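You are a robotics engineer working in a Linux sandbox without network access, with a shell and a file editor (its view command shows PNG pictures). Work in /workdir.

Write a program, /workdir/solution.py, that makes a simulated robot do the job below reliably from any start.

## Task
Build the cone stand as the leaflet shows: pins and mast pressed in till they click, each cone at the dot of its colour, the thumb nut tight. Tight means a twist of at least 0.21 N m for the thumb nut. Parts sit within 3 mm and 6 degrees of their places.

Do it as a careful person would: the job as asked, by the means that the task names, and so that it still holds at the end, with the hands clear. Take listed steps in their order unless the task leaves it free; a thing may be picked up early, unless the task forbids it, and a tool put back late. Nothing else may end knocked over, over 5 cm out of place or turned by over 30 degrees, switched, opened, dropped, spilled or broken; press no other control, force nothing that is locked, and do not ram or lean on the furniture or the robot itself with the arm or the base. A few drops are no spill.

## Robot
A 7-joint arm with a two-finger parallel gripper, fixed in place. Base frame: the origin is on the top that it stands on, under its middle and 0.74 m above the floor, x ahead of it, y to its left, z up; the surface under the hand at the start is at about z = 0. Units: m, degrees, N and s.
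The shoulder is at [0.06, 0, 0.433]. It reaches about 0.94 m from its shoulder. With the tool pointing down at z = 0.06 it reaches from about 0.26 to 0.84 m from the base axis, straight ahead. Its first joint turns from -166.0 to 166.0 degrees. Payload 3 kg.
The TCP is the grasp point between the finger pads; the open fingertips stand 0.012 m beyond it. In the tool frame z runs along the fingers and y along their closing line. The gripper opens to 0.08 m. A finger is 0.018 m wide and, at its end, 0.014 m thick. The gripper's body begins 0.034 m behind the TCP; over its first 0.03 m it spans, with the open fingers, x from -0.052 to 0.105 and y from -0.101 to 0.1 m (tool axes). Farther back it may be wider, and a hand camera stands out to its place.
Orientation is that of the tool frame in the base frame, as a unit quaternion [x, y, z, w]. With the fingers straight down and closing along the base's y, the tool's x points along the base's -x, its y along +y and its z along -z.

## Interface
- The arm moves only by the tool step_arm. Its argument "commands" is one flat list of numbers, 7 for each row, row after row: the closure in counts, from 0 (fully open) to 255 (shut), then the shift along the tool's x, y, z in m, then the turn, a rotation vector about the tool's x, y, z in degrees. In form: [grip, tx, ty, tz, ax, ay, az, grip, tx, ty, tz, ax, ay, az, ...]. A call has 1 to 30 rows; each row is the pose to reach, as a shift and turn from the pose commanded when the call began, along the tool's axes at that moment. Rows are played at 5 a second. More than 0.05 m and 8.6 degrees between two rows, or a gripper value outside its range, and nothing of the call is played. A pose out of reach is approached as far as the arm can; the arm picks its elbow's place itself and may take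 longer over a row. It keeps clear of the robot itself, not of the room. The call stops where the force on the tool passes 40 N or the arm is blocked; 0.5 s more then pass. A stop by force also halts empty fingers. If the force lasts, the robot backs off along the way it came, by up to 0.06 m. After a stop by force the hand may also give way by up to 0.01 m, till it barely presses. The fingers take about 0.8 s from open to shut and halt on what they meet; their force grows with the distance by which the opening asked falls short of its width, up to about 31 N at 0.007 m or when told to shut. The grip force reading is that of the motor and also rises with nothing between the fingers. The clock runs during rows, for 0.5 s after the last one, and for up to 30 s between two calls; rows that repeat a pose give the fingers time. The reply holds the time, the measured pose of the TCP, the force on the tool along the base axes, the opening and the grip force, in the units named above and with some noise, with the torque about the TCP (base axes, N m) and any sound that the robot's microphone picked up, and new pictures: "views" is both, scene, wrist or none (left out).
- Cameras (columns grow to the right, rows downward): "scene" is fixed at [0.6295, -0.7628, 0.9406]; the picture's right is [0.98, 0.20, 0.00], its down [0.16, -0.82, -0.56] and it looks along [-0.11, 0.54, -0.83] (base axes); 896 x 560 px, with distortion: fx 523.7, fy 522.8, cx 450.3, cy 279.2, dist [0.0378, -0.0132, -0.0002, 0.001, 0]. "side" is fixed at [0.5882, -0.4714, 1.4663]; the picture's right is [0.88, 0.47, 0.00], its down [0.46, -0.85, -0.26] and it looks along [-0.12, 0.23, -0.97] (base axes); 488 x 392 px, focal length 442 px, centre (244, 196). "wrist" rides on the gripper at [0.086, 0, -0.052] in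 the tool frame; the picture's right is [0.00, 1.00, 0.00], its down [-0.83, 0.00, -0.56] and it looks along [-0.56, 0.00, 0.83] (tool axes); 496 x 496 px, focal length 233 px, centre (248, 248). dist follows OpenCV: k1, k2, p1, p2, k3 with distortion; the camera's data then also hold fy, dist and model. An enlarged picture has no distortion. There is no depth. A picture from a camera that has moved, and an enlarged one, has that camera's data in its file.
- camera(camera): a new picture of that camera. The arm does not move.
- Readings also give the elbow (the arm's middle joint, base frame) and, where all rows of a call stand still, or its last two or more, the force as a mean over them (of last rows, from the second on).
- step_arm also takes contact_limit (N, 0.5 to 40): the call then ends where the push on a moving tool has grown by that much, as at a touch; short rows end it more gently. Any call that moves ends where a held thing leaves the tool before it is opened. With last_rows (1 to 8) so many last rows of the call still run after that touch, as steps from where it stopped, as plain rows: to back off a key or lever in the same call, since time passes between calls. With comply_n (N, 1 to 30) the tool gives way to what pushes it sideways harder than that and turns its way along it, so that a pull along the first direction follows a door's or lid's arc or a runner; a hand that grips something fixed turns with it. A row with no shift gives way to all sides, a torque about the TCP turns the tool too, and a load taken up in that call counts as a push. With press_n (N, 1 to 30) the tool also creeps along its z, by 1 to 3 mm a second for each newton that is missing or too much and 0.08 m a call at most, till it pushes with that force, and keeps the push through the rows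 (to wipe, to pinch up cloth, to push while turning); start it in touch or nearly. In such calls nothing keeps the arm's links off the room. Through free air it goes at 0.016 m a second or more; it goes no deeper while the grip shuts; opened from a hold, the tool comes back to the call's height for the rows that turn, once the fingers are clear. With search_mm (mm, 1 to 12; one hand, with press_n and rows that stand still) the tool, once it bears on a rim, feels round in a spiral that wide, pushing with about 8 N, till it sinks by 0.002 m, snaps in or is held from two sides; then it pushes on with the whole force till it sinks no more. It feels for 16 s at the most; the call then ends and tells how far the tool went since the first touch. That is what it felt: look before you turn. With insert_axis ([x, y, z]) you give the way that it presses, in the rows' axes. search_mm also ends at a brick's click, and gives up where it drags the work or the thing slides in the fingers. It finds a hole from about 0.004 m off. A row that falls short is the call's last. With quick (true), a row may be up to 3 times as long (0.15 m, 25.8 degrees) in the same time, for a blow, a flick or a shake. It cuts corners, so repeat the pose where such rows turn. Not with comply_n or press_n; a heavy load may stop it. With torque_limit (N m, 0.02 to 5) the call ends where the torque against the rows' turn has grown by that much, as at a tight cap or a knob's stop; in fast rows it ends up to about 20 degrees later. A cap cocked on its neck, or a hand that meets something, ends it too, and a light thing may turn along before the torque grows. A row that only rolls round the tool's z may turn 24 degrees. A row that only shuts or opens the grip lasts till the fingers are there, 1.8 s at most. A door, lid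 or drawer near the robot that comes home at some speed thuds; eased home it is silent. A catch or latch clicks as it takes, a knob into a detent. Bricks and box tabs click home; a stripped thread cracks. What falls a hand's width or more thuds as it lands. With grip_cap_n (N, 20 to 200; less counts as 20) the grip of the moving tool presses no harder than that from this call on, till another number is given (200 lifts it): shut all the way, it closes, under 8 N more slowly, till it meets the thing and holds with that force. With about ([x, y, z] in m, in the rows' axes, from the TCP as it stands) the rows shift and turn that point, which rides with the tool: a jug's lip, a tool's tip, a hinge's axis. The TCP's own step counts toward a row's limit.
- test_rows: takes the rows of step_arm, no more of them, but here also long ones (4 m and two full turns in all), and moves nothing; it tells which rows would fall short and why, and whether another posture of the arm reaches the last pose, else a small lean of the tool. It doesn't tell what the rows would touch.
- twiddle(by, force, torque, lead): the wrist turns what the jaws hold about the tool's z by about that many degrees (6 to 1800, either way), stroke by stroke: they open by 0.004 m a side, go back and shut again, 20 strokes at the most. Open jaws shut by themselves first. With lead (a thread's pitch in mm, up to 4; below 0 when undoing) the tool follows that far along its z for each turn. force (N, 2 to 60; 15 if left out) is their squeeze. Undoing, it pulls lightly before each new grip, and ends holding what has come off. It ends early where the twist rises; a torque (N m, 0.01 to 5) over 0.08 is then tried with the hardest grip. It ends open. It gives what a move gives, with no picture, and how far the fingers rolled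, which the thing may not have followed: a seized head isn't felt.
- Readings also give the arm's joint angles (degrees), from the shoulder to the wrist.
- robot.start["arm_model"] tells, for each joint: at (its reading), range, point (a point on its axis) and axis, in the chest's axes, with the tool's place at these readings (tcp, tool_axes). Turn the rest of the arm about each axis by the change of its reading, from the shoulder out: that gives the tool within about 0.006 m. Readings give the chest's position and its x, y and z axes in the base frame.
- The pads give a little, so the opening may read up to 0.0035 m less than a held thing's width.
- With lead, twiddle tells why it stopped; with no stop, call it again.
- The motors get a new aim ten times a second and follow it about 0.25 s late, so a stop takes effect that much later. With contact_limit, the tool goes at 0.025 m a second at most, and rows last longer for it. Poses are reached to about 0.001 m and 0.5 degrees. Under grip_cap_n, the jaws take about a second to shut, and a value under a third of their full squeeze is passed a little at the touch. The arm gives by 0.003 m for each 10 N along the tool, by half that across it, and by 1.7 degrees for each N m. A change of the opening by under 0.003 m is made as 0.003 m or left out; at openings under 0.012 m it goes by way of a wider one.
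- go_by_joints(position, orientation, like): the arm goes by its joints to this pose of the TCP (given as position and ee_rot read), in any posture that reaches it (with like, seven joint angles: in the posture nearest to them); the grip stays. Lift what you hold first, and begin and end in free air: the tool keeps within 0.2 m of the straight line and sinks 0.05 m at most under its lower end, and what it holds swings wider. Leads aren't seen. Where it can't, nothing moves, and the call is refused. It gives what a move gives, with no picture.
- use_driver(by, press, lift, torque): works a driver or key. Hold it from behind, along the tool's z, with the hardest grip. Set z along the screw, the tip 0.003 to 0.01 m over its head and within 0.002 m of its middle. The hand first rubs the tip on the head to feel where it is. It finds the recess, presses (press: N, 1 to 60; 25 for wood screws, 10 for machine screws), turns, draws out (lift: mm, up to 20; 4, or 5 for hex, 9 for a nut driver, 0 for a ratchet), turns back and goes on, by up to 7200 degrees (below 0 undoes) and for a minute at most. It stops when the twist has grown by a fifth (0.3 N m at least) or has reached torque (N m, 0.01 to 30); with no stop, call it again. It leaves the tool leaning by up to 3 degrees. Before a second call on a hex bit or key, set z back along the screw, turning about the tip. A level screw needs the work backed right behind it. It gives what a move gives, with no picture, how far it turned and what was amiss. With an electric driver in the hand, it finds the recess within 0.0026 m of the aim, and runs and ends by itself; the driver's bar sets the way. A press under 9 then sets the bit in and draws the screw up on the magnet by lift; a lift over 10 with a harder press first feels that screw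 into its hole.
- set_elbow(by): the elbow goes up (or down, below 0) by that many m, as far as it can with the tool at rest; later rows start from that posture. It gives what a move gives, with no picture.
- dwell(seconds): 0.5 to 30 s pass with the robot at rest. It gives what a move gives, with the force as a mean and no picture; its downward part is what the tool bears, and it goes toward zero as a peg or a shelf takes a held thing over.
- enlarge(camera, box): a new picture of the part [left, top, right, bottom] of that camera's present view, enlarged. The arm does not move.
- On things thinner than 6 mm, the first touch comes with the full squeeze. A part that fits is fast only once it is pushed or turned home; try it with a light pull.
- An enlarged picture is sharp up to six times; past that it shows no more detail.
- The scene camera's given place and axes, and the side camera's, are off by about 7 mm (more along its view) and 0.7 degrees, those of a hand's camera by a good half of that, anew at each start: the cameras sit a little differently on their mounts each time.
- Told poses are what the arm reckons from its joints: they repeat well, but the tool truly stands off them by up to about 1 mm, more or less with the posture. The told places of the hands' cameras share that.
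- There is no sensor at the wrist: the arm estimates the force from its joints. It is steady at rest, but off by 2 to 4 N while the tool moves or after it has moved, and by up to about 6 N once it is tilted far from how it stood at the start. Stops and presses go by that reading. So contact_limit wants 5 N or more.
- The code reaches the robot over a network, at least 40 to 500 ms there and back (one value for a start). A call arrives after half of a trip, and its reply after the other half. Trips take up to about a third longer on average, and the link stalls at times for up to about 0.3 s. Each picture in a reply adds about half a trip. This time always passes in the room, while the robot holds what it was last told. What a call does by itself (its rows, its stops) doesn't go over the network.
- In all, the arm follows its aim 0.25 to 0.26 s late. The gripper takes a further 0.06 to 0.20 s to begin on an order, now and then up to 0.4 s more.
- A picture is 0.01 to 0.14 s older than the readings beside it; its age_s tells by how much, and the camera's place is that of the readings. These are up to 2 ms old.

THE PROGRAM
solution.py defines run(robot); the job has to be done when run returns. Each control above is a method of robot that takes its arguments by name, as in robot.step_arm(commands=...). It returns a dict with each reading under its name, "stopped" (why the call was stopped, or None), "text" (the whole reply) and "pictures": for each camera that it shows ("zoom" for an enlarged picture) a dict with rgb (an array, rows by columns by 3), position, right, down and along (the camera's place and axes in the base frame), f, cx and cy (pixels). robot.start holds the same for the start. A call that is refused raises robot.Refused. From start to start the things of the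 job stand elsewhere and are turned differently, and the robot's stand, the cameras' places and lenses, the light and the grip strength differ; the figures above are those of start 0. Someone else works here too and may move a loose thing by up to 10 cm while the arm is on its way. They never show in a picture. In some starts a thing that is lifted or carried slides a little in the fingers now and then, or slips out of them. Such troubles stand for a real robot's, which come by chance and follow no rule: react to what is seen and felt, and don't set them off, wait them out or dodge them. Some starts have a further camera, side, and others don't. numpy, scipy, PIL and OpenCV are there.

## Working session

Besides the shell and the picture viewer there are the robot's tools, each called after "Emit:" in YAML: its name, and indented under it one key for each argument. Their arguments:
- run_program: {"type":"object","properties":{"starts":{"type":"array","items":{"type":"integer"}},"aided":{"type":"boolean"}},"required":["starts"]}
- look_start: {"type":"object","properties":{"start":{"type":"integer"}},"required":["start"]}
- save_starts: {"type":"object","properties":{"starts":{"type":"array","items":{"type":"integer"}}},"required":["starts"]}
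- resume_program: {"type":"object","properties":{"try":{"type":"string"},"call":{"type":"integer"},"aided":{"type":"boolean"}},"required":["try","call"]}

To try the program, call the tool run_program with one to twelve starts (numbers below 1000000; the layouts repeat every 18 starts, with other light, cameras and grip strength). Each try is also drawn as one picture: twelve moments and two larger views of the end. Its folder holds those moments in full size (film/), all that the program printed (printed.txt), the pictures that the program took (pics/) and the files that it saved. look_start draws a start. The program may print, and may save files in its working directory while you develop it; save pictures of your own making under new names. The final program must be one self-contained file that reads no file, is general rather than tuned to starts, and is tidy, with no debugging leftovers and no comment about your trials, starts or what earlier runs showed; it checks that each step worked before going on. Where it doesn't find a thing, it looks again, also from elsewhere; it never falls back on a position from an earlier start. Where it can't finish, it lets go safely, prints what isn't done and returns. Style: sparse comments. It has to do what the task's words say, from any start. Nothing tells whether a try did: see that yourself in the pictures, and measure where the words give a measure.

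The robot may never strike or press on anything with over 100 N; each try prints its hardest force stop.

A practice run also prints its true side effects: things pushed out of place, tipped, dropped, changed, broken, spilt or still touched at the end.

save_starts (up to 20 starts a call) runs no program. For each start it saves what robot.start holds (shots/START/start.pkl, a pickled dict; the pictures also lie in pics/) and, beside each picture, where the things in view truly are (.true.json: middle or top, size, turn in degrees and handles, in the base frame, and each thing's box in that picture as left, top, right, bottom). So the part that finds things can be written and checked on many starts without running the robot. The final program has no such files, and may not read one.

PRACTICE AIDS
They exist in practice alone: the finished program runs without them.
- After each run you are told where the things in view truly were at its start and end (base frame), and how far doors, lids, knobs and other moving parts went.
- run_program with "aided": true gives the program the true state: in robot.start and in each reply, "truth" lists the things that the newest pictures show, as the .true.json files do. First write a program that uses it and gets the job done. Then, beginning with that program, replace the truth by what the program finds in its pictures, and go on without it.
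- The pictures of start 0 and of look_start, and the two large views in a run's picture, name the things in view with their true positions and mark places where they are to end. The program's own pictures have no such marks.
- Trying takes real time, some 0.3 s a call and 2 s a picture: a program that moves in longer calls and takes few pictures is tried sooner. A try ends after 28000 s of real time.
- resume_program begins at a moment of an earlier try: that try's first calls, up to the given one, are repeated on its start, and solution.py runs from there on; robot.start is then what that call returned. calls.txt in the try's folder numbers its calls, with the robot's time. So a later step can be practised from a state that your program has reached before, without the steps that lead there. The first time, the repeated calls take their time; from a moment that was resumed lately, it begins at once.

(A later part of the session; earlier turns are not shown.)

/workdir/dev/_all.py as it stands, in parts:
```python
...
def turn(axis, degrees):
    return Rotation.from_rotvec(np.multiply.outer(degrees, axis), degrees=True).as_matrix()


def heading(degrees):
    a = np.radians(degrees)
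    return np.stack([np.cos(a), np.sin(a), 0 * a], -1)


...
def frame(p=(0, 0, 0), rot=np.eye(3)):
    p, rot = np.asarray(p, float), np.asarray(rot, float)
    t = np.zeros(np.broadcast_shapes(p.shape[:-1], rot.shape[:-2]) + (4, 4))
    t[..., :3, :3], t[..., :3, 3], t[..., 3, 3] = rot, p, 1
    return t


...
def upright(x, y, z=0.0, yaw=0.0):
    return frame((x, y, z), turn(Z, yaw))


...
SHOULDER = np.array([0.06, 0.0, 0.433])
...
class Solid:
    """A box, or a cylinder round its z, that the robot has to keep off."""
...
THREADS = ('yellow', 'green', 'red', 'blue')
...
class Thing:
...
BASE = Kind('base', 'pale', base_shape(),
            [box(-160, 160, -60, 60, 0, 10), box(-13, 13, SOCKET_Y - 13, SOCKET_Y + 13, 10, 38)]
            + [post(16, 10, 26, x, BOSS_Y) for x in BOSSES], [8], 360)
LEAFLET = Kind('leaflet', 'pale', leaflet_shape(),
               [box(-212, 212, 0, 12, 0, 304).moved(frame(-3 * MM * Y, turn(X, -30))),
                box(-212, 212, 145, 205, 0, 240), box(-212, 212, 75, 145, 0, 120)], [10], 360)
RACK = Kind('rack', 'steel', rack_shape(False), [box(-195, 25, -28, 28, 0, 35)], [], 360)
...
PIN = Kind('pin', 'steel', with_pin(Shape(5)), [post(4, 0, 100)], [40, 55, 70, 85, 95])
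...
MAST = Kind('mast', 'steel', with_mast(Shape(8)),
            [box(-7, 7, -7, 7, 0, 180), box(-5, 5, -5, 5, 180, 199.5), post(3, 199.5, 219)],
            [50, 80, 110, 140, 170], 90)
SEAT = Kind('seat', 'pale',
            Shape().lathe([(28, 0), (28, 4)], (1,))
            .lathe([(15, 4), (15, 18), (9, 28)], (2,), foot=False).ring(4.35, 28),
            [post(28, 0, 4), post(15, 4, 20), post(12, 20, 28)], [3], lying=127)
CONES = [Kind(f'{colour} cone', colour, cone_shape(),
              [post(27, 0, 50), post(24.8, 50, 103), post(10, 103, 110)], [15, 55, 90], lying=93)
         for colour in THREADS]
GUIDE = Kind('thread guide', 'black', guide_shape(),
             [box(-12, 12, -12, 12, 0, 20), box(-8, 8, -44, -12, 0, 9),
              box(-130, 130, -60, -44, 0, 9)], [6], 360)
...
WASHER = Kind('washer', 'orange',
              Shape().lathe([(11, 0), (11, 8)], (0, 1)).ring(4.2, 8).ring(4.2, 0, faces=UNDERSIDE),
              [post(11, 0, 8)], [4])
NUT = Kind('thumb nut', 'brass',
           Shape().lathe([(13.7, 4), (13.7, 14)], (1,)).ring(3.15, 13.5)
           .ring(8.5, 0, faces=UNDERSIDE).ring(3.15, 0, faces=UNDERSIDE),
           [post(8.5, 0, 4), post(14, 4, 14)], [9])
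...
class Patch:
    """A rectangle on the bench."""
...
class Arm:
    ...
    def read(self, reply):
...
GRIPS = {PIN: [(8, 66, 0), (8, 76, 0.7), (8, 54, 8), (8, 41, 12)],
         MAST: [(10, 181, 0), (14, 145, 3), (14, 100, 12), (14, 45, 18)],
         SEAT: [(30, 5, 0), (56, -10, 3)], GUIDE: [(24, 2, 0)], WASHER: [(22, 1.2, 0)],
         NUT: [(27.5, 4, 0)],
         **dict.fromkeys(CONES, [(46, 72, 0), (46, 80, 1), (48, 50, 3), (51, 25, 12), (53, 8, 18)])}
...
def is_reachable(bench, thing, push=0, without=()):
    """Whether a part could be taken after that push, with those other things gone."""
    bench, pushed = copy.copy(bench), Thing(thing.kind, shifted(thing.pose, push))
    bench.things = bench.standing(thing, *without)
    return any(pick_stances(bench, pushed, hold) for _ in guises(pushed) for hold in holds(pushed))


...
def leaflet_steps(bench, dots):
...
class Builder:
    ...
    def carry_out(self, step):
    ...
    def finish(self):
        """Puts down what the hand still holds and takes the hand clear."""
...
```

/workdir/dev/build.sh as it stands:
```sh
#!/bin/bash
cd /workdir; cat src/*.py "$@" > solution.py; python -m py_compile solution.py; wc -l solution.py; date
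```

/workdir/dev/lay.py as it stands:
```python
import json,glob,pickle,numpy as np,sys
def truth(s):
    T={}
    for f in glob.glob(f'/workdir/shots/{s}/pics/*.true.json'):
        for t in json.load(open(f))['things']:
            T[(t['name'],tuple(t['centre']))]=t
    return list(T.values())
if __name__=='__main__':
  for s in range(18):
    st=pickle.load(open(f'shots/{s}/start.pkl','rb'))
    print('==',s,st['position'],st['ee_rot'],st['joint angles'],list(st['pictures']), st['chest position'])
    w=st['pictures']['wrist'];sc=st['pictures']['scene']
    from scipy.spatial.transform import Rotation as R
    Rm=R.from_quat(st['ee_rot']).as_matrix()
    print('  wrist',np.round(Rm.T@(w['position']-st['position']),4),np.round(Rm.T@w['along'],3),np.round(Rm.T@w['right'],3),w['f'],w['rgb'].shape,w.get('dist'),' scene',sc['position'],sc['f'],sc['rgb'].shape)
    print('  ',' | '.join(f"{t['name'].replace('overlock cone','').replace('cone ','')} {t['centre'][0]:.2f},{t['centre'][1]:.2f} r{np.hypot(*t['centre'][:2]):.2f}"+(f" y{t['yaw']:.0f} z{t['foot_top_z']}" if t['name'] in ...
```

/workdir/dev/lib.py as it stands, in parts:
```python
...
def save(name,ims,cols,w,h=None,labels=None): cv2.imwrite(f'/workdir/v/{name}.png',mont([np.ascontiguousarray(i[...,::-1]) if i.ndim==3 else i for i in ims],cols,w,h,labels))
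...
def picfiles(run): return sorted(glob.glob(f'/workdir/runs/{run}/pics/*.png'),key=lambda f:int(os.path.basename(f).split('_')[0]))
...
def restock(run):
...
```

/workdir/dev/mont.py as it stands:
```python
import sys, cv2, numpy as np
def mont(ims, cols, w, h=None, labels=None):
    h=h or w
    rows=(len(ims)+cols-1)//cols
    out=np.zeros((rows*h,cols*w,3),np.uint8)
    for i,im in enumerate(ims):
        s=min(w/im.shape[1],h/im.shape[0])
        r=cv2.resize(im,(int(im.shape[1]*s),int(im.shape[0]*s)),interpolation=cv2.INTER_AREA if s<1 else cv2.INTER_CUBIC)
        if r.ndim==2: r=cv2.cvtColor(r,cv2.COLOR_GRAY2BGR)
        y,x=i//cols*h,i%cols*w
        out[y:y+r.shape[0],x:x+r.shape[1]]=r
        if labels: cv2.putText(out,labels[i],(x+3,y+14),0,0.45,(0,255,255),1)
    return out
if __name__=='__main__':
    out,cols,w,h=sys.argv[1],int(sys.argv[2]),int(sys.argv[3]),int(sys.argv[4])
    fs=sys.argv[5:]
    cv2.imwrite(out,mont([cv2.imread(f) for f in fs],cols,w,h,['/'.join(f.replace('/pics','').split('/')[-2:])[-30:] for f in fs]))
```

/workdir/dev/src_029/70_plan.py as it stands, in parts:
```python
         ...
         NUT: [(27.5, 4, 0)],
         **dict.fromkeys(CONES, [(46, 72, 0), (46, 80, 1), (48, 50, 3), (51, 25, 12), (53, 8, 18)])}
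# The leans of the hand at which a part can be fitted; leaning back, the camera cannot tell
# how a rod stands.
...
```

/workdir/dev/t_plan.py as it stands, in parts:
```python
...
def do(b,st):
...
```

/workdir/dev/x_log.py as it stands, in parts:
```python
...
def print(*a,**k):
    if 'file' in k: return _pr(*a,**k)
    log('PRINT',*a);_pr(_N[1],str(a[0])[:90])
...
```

```bash
cd /workdir && cat dev/x_resume.py; cat > /tmp/c2.py <<'E'
_n=__name__;__name__='x';exec(open('/workdir/dev/t_plan.py').read());__name__=_n
def mk():
    b=restock('029_start3209');S=leaflet_steps(b,THREADS)
    for st in S[:10]: st.thing.pose=st.goal;st.thing.mounted=True
    S[11].thing.pose=upright(.338,.345,0,0);S[14].thing.pose=upright(.444,.239,0,0);b.arm.opening=.04
    return b,S[10]
base=list(GRIPS[CONES[0]])
def f(a):
    d,az=a;b,st=mk();th=st.thing;k=th.kind;r=-39.7;out=''
    A=turn(Z,r+az)@turn(Y,93);th.pose=frame(SHOULDER*(1,1,0)+d*heading(r)+.0247*Z-A@(.055*Z),A)
    for extra in ([],[(46,90,25),(53,-2,25),(53,-9,30)]):
        GRIPS[k]=base+extra;out+='+' if is_reachable(b,th) else '.'
    return out
if __name__=='__main__':
    b,st=mk();st.thing.pose=pickle.load(open('/tmp/cone.pkl','rb'));GRIPS[st.thing.kind]=base+[(46,90,25),(53,-2,25),(53,-9,30)]
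    t0=time.time();print(do(b,st),time.time()-t0,flush=True)
    from multiprocessing import Pool
    AZ=range(0,181,15);print('    ',*[f'{a:3d}' for a in AZ])
    with Pool(2) as p:
        for d in np.arange(.80,.925,.015): print(f'{d:.3f}',*[' '+o for o in p.map(f,[(d,-a) for a in AZ])],flush=True)
E
time python /tmp/c2.py
```

```text
def run(robot):
    robot.start={**robot.start,'pictures':robot.camera(camera='wrist')['pictures']}
    B=Builder(robot);b=B.bench;a=B.arm
    d=pickle.load(open('/workdir/runs/022_start1438/fits/s0213.pkl','rb'))
    KK={k.name:k for k in [BASE,LEAFLET,RACK,PIN,MAST,SEAT,GUIDE,WASHER,NUT]+CONES}
    a.correction=d['corr'];a.gain=d['gain'];b.patch=Patch(*d['patch']);b.fixed=[Solid(*d['wall'])]
    for n,p,m,l in d['things']:
        t=Thing(KK[n],p);t.mounted,t.lost=m,l;b.things.append(t)
    for st in leaflet_steps(b,THREADS)[4:6]: B.carry_out(st)
    B.finish()
rest91/relay131:7+10  14.148285388946533
       0  15  30  45  60  75  90 105 120 135 150 165 180
0.800  ++  ++  ++  ++  ++  ++  ++  ++  ++  ++  ++  ++  ++
0.815  ++  ++  ++  ++  ++  ++  ++  ++  ++  ++  ++  ++  ++
0.830  ++  ++  ++  ++  ++  ++  ++  ..  ++  ++  ++  ++  ++
0.845  .+  ++  ++  ++  ++  ++  ..  ..  ++  ++  ++  ++  ++
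0.860  .+  .+  ++  ++  .+  ..  ..  ..  ..  ++  ++  ++  ++
0.875  .+  .+  .+  .+  ..  ..  ..  ..  ..  ..  ++  ++  ++
0.890  .+  .+  .+  ..  ..  ..  ..  ..  ..  ..  ..  .+  .+
0.905  ..  ..  ..  ..  ..  ..  ..  ..  ..  ..  ..  ..  ..
0.920  ..  ..  ..  ..  ..  ..  ..  ..  ..  ..  ..  ..  ..
real	1m51.249s
user	3m11.017s
sys	0m0.135s
```

```bash
cd /workdir && python - <<'E'
p='src/70_plan.py';s=open(p).read()
old="""         **dict.fromkeys(CONES, [(46, 72, 0), (46, 80, 1), (48, 50, 3), (51, 25, 12), (53, 8, 18)])}
"""
new="""         **dict.fromkeys(CONES, [(46, 72, 0), (46, 80, 1), (48, 50, 3), (51, 25, 12), (53, 8, 18),
                                 (46, 90, 25), (53, -2, 25), (53, -9, 30)])}
"""
assert old in s
open(p,'w').write(s.replace(old,new))
E
cp dev/x_resume.py dev/x_resume_1438.py
cat > dev/x_resume.py <<'E'
def run(robot):
    robot.start={**robot.start,'pictures':robot.camera(camera='wrist')['pictures']}
    B=Builder(robot);b=B.bench;a=B.arm
    KK={k.name:k for k in [BASE,LEAFLET,RACK,PIN,MAST,SEAT,GUIDE,WASHER,NUT]+CONES}
    a.correction,a.gain,p,w,T=pickle.load(open('/workdir/runs/029_start3209/stock.pkl','rb'));b.patch=Patch(*p);b.fixed=[Solid(*w)];b.things=[Thing(KK[n],p) for n,p in T]
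    S=leaflet_steps(b,THREADS)
    for st in S[:10]: st.thing.pose=st.goal;st.thing.mounted=True
    S[11].thing.pose=upright(.338,.345,0,0);S[14].thing.pose=upright(.444,.239,0,0)
    S[10].thing.lost=True
    for st in S[10:11]: B.carry_out(st)
    B.finish()
E
dev/build.sh dev/x_log.py dev/x_resume.py; tail -3 runs/029_start3209/calls.txt
```

```text
2416 solution.py
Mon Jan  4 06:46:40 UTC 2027
618 957.9 s dwell
619 960.6 s go_by_joints
620 961.4 s step_arm
```

Emit:
resume_program:
  try: "029_start3209"
  call: 620

```text
start 3209: the program ran to its end; ended at 1114 s after 103 calls; force stops 0; side effects: none; picture: runs/030_start3209/film.png
truly, at the start (base frame, m): cone stand base middle [0.543, -0.157, 0.019], turned -44.0 degrees; cone seat middle [0.272, 0.009, 0.014], turned -68.0 degrees; yellow overlock cone middle [0.638, -0.504, 0.055], turned -171.0 degrees; cone seat middle [0.204, -0.145, 0.014], turned -59.0 degrees; green overlock cone middle [0.707, -0.41, 0.055], turned -110.0 degrees; cone seat middle [0.601, 0.02, 0.014], turned 117.0 degrees; red overlock cone middle [0.726, -0.563, 0.055], turned 70.0 degrees; cone seat middle [0.347, -0.05, 0.014], turned 151.0 degrees; blue overlock cone middle [0.736, -0.297, 0.055], turned -142.0 degrees; thread guide middle [0.336, -0.308, 0.01], turned 74.0 degrees; thick washer middle [0.803, -0.373, 0.004], turned -114.0 degrees; spool pin middle [0.293, 0.174, 0.055], turned -27.0 degrees; spool pin middle [0.329, 0.156, 0.055], turned -27.0 degrees; spool pin middle [0.364, 0.138, 0.055], turned -27.0 degrees; spool pin middle [0.4, 0.119, 0.055], turned -27.0 degrees; square mast middle [0.44, 0.099, 0.115], turned -27.0 degrees
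truly, at the end (base frame, m): cone stand base middle [0.543, -0.157, 0.019], turned -44.0 degrees; cone seat middle [0.45, -0.084, 0.04], turned -59.0 degrees; yellow overlock cone middle [0.451, -0.084, 0.085], turned -1.0 degrees; cone seat middle [0.563, -0.193, 0.04], turned 69.0 degrees; green overlock cone middle [0.507, -0.138, 0.085], turned 147.0 degrees; cone seat middle [0.619, -0.246, 0.04], turned 73.0 degrees; red overlock cone middle [0.564, -0.193, 0.085], turned -107.0 degrees; cone seat middle [0.506, -0.138, 0.04], turned 144.0 degrees; blue overlock cone middle [0.338, 0.345, 0.055], turned 0.0 degrees; thread guide middle [0.336, -0.308, 0.01], turned 74.0 degrees; thick washer middle [0.444, 0.239, 0.004], turned -166.0 degrees; spool pin middle [0.45, -0.084, 0.06], turned 166.0 degrees; spool pin middle [0.506, -0.138, 0.06], turned -34.0 degrees; spool pin middle [0.563, -0.192, 0.06], turned -81.0 degrees; spool pin middle [0.619, -0.246, 0.06], turned -149.0 degrees; square mast middle [0.44, 0.098, 0.115], turned -27.0 degrees
```

View /workdir/runs/030_start3209/film.png

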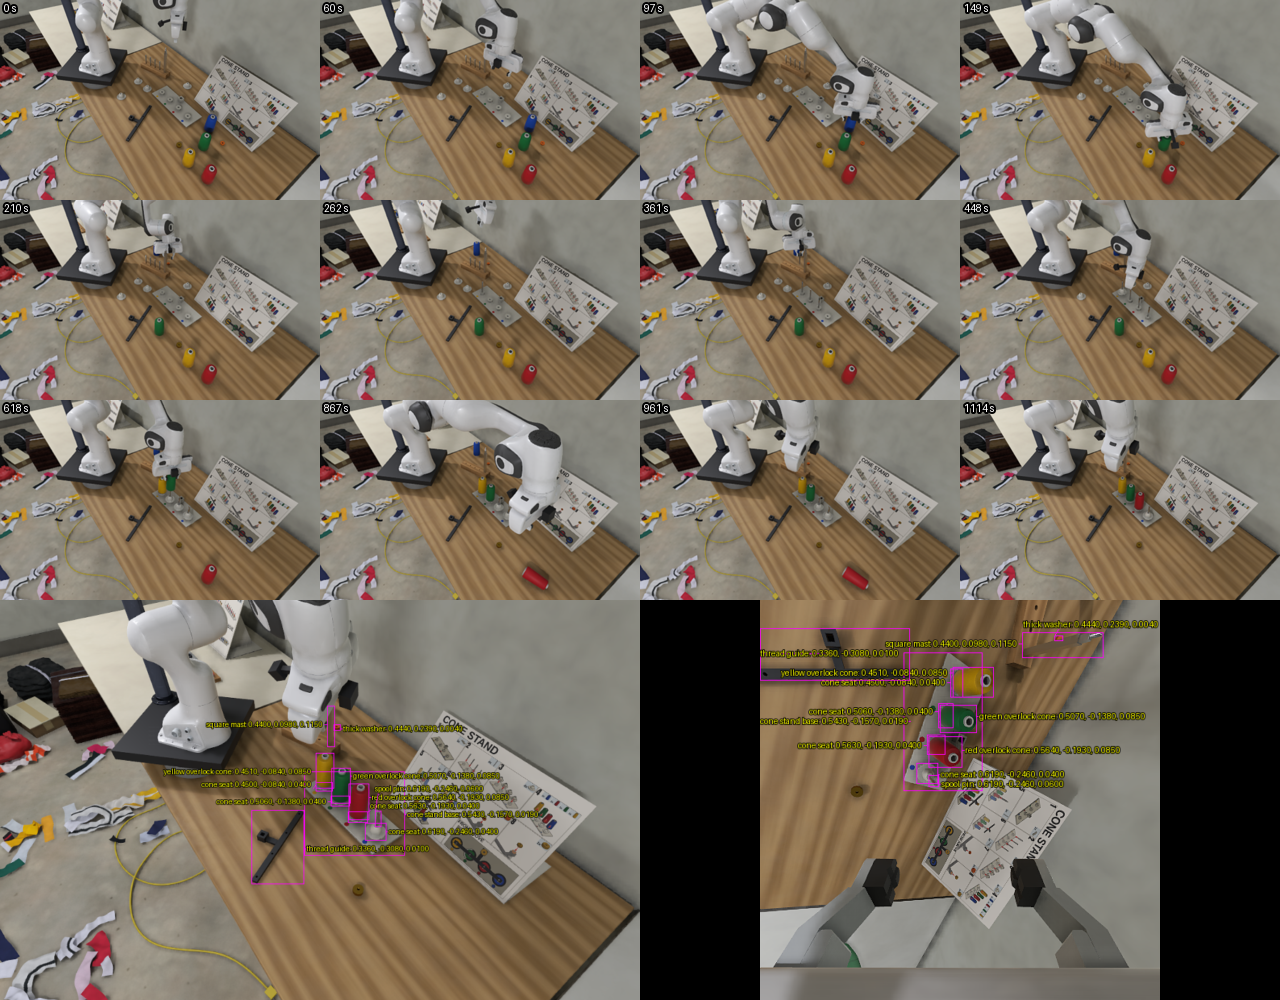

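```bash
cd /workdir && grep -E 'PRINT|SEEK|FOUND|SWEEP|TAKE|HOLD' runs/030_start3209/log.txt | cut -c1-200 | head -40; python - <<'E'
exec(open('/workdir/dev/lib.py').read())
R=[r for r in sorted(os.listdir('runs')) if r.startswith('029') and '3209' not in r]
ims=[cv2.imread([f for f in picfiles(r) if 'zoom' in f][-1])[...,::-1] for r in R]
save('nuts',ims,5,300,labels=[r[9:] for r in R])
ims=[cv2.imread(f'runs/{r}/film.png')[600:,760:1160,::-1] for r in R]
save('ends',ims,3,400,labels=[r[9:] for r in R])
E
```

```text
   0 SEEK red cone [ 726.25 -563.07    0.  ]
  27 FOUND red cone [ 762.12 -565.9    22.76] tilt 93
  30 TAKE red cone [ 709.6  -539.77   25.4 ] lean 131 slant 40 cost 8.3
  46 SEEK red cone [ 429.02 -524.89   25.65]
  73 FOUND red cone [ 438.01 -466.13   22.97] tilt 93
  76 TAKE red cone [ 423.49 -522.94   25.92] lean -41 slant 52 cost 3.1
```

View /workdir/v/ends.png

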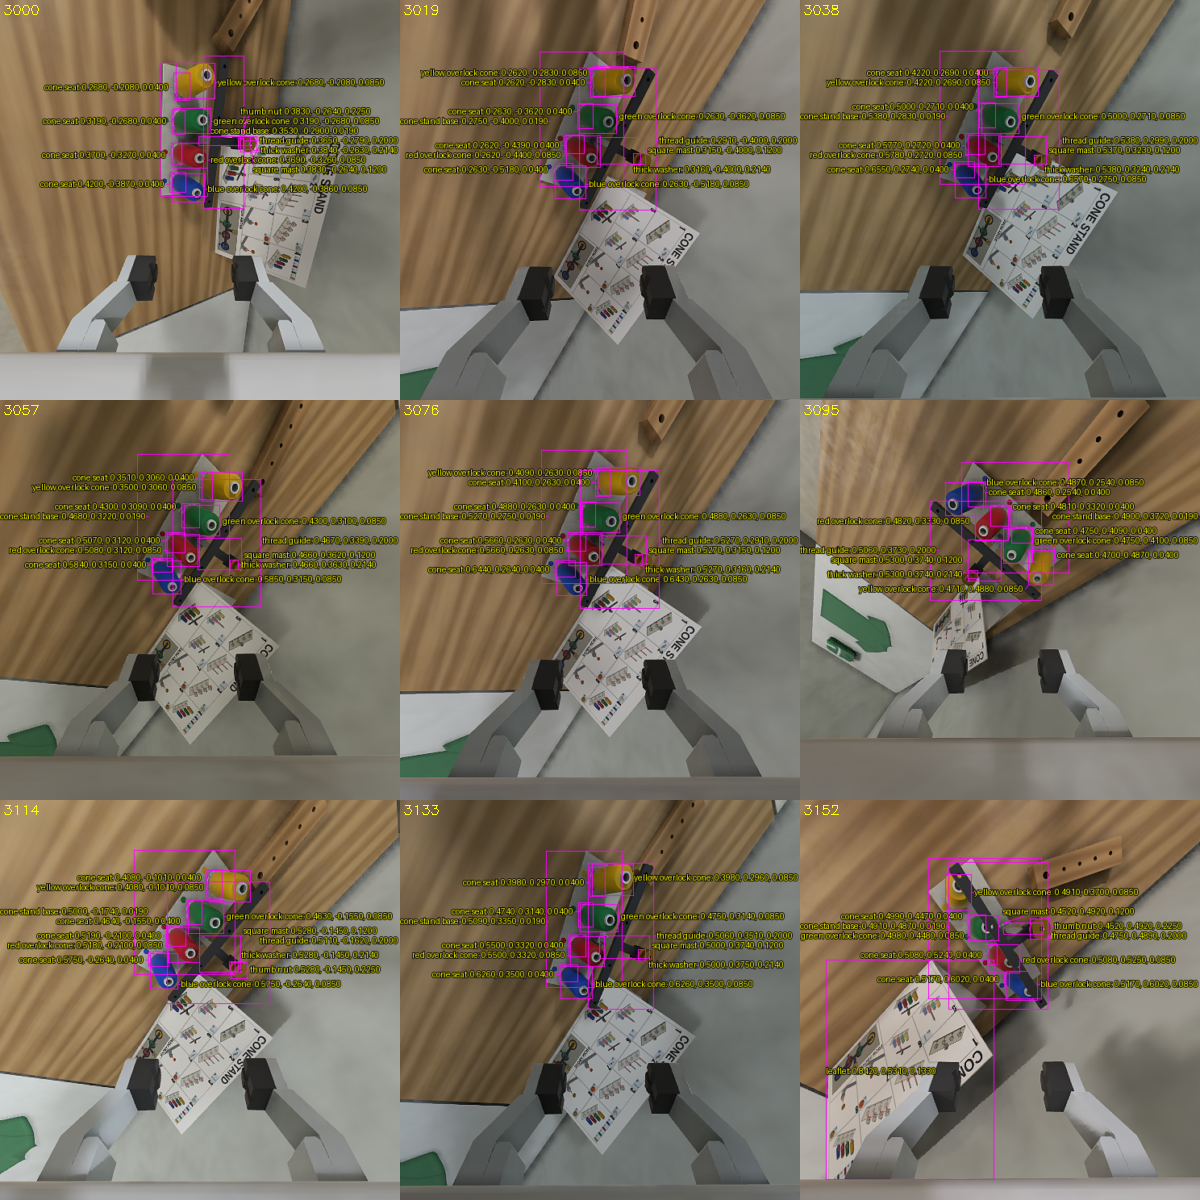

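View /workdir/v/nuts.png

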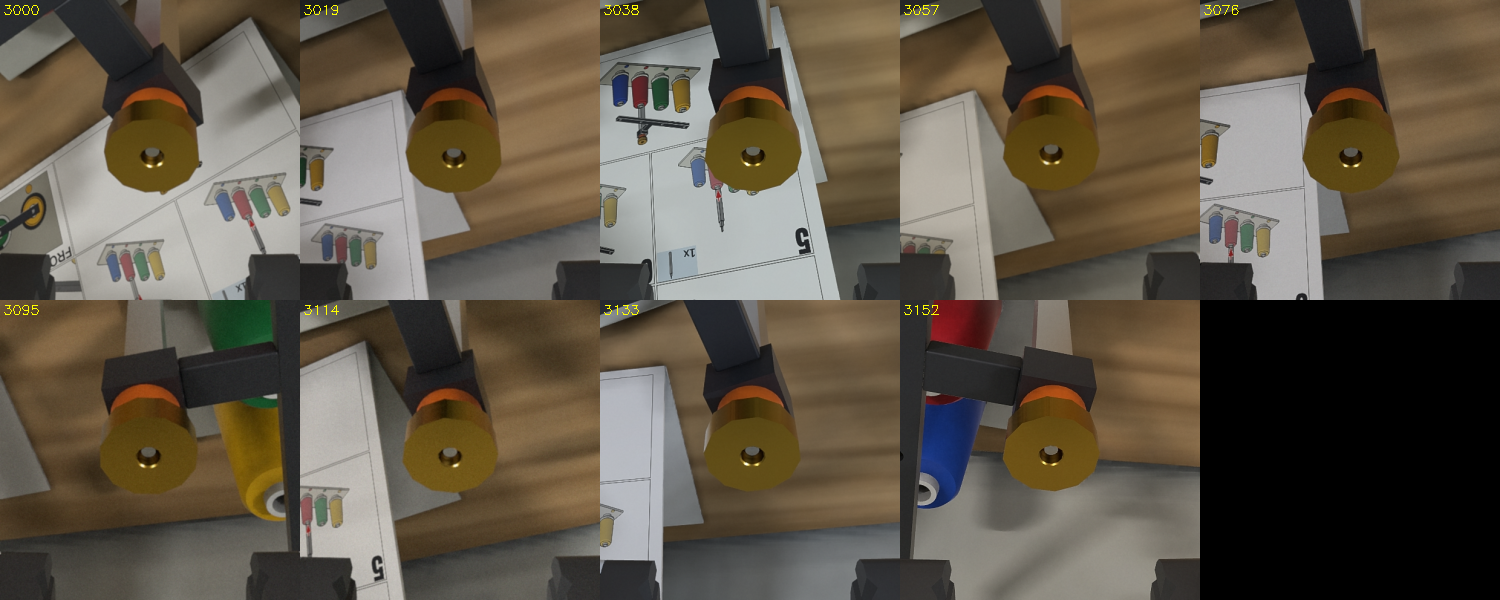

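```bash
cd /workdir && dev/build.sh && rm -rf dev/src_031 && cp -r src dev/src_031 && md5sum solution.py && awk 'length>100' solution.py
```

```text
2324 solution.py
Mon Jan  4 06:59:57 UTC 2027
a1d954625520609ef1f7d24318a68978  solution.py
```

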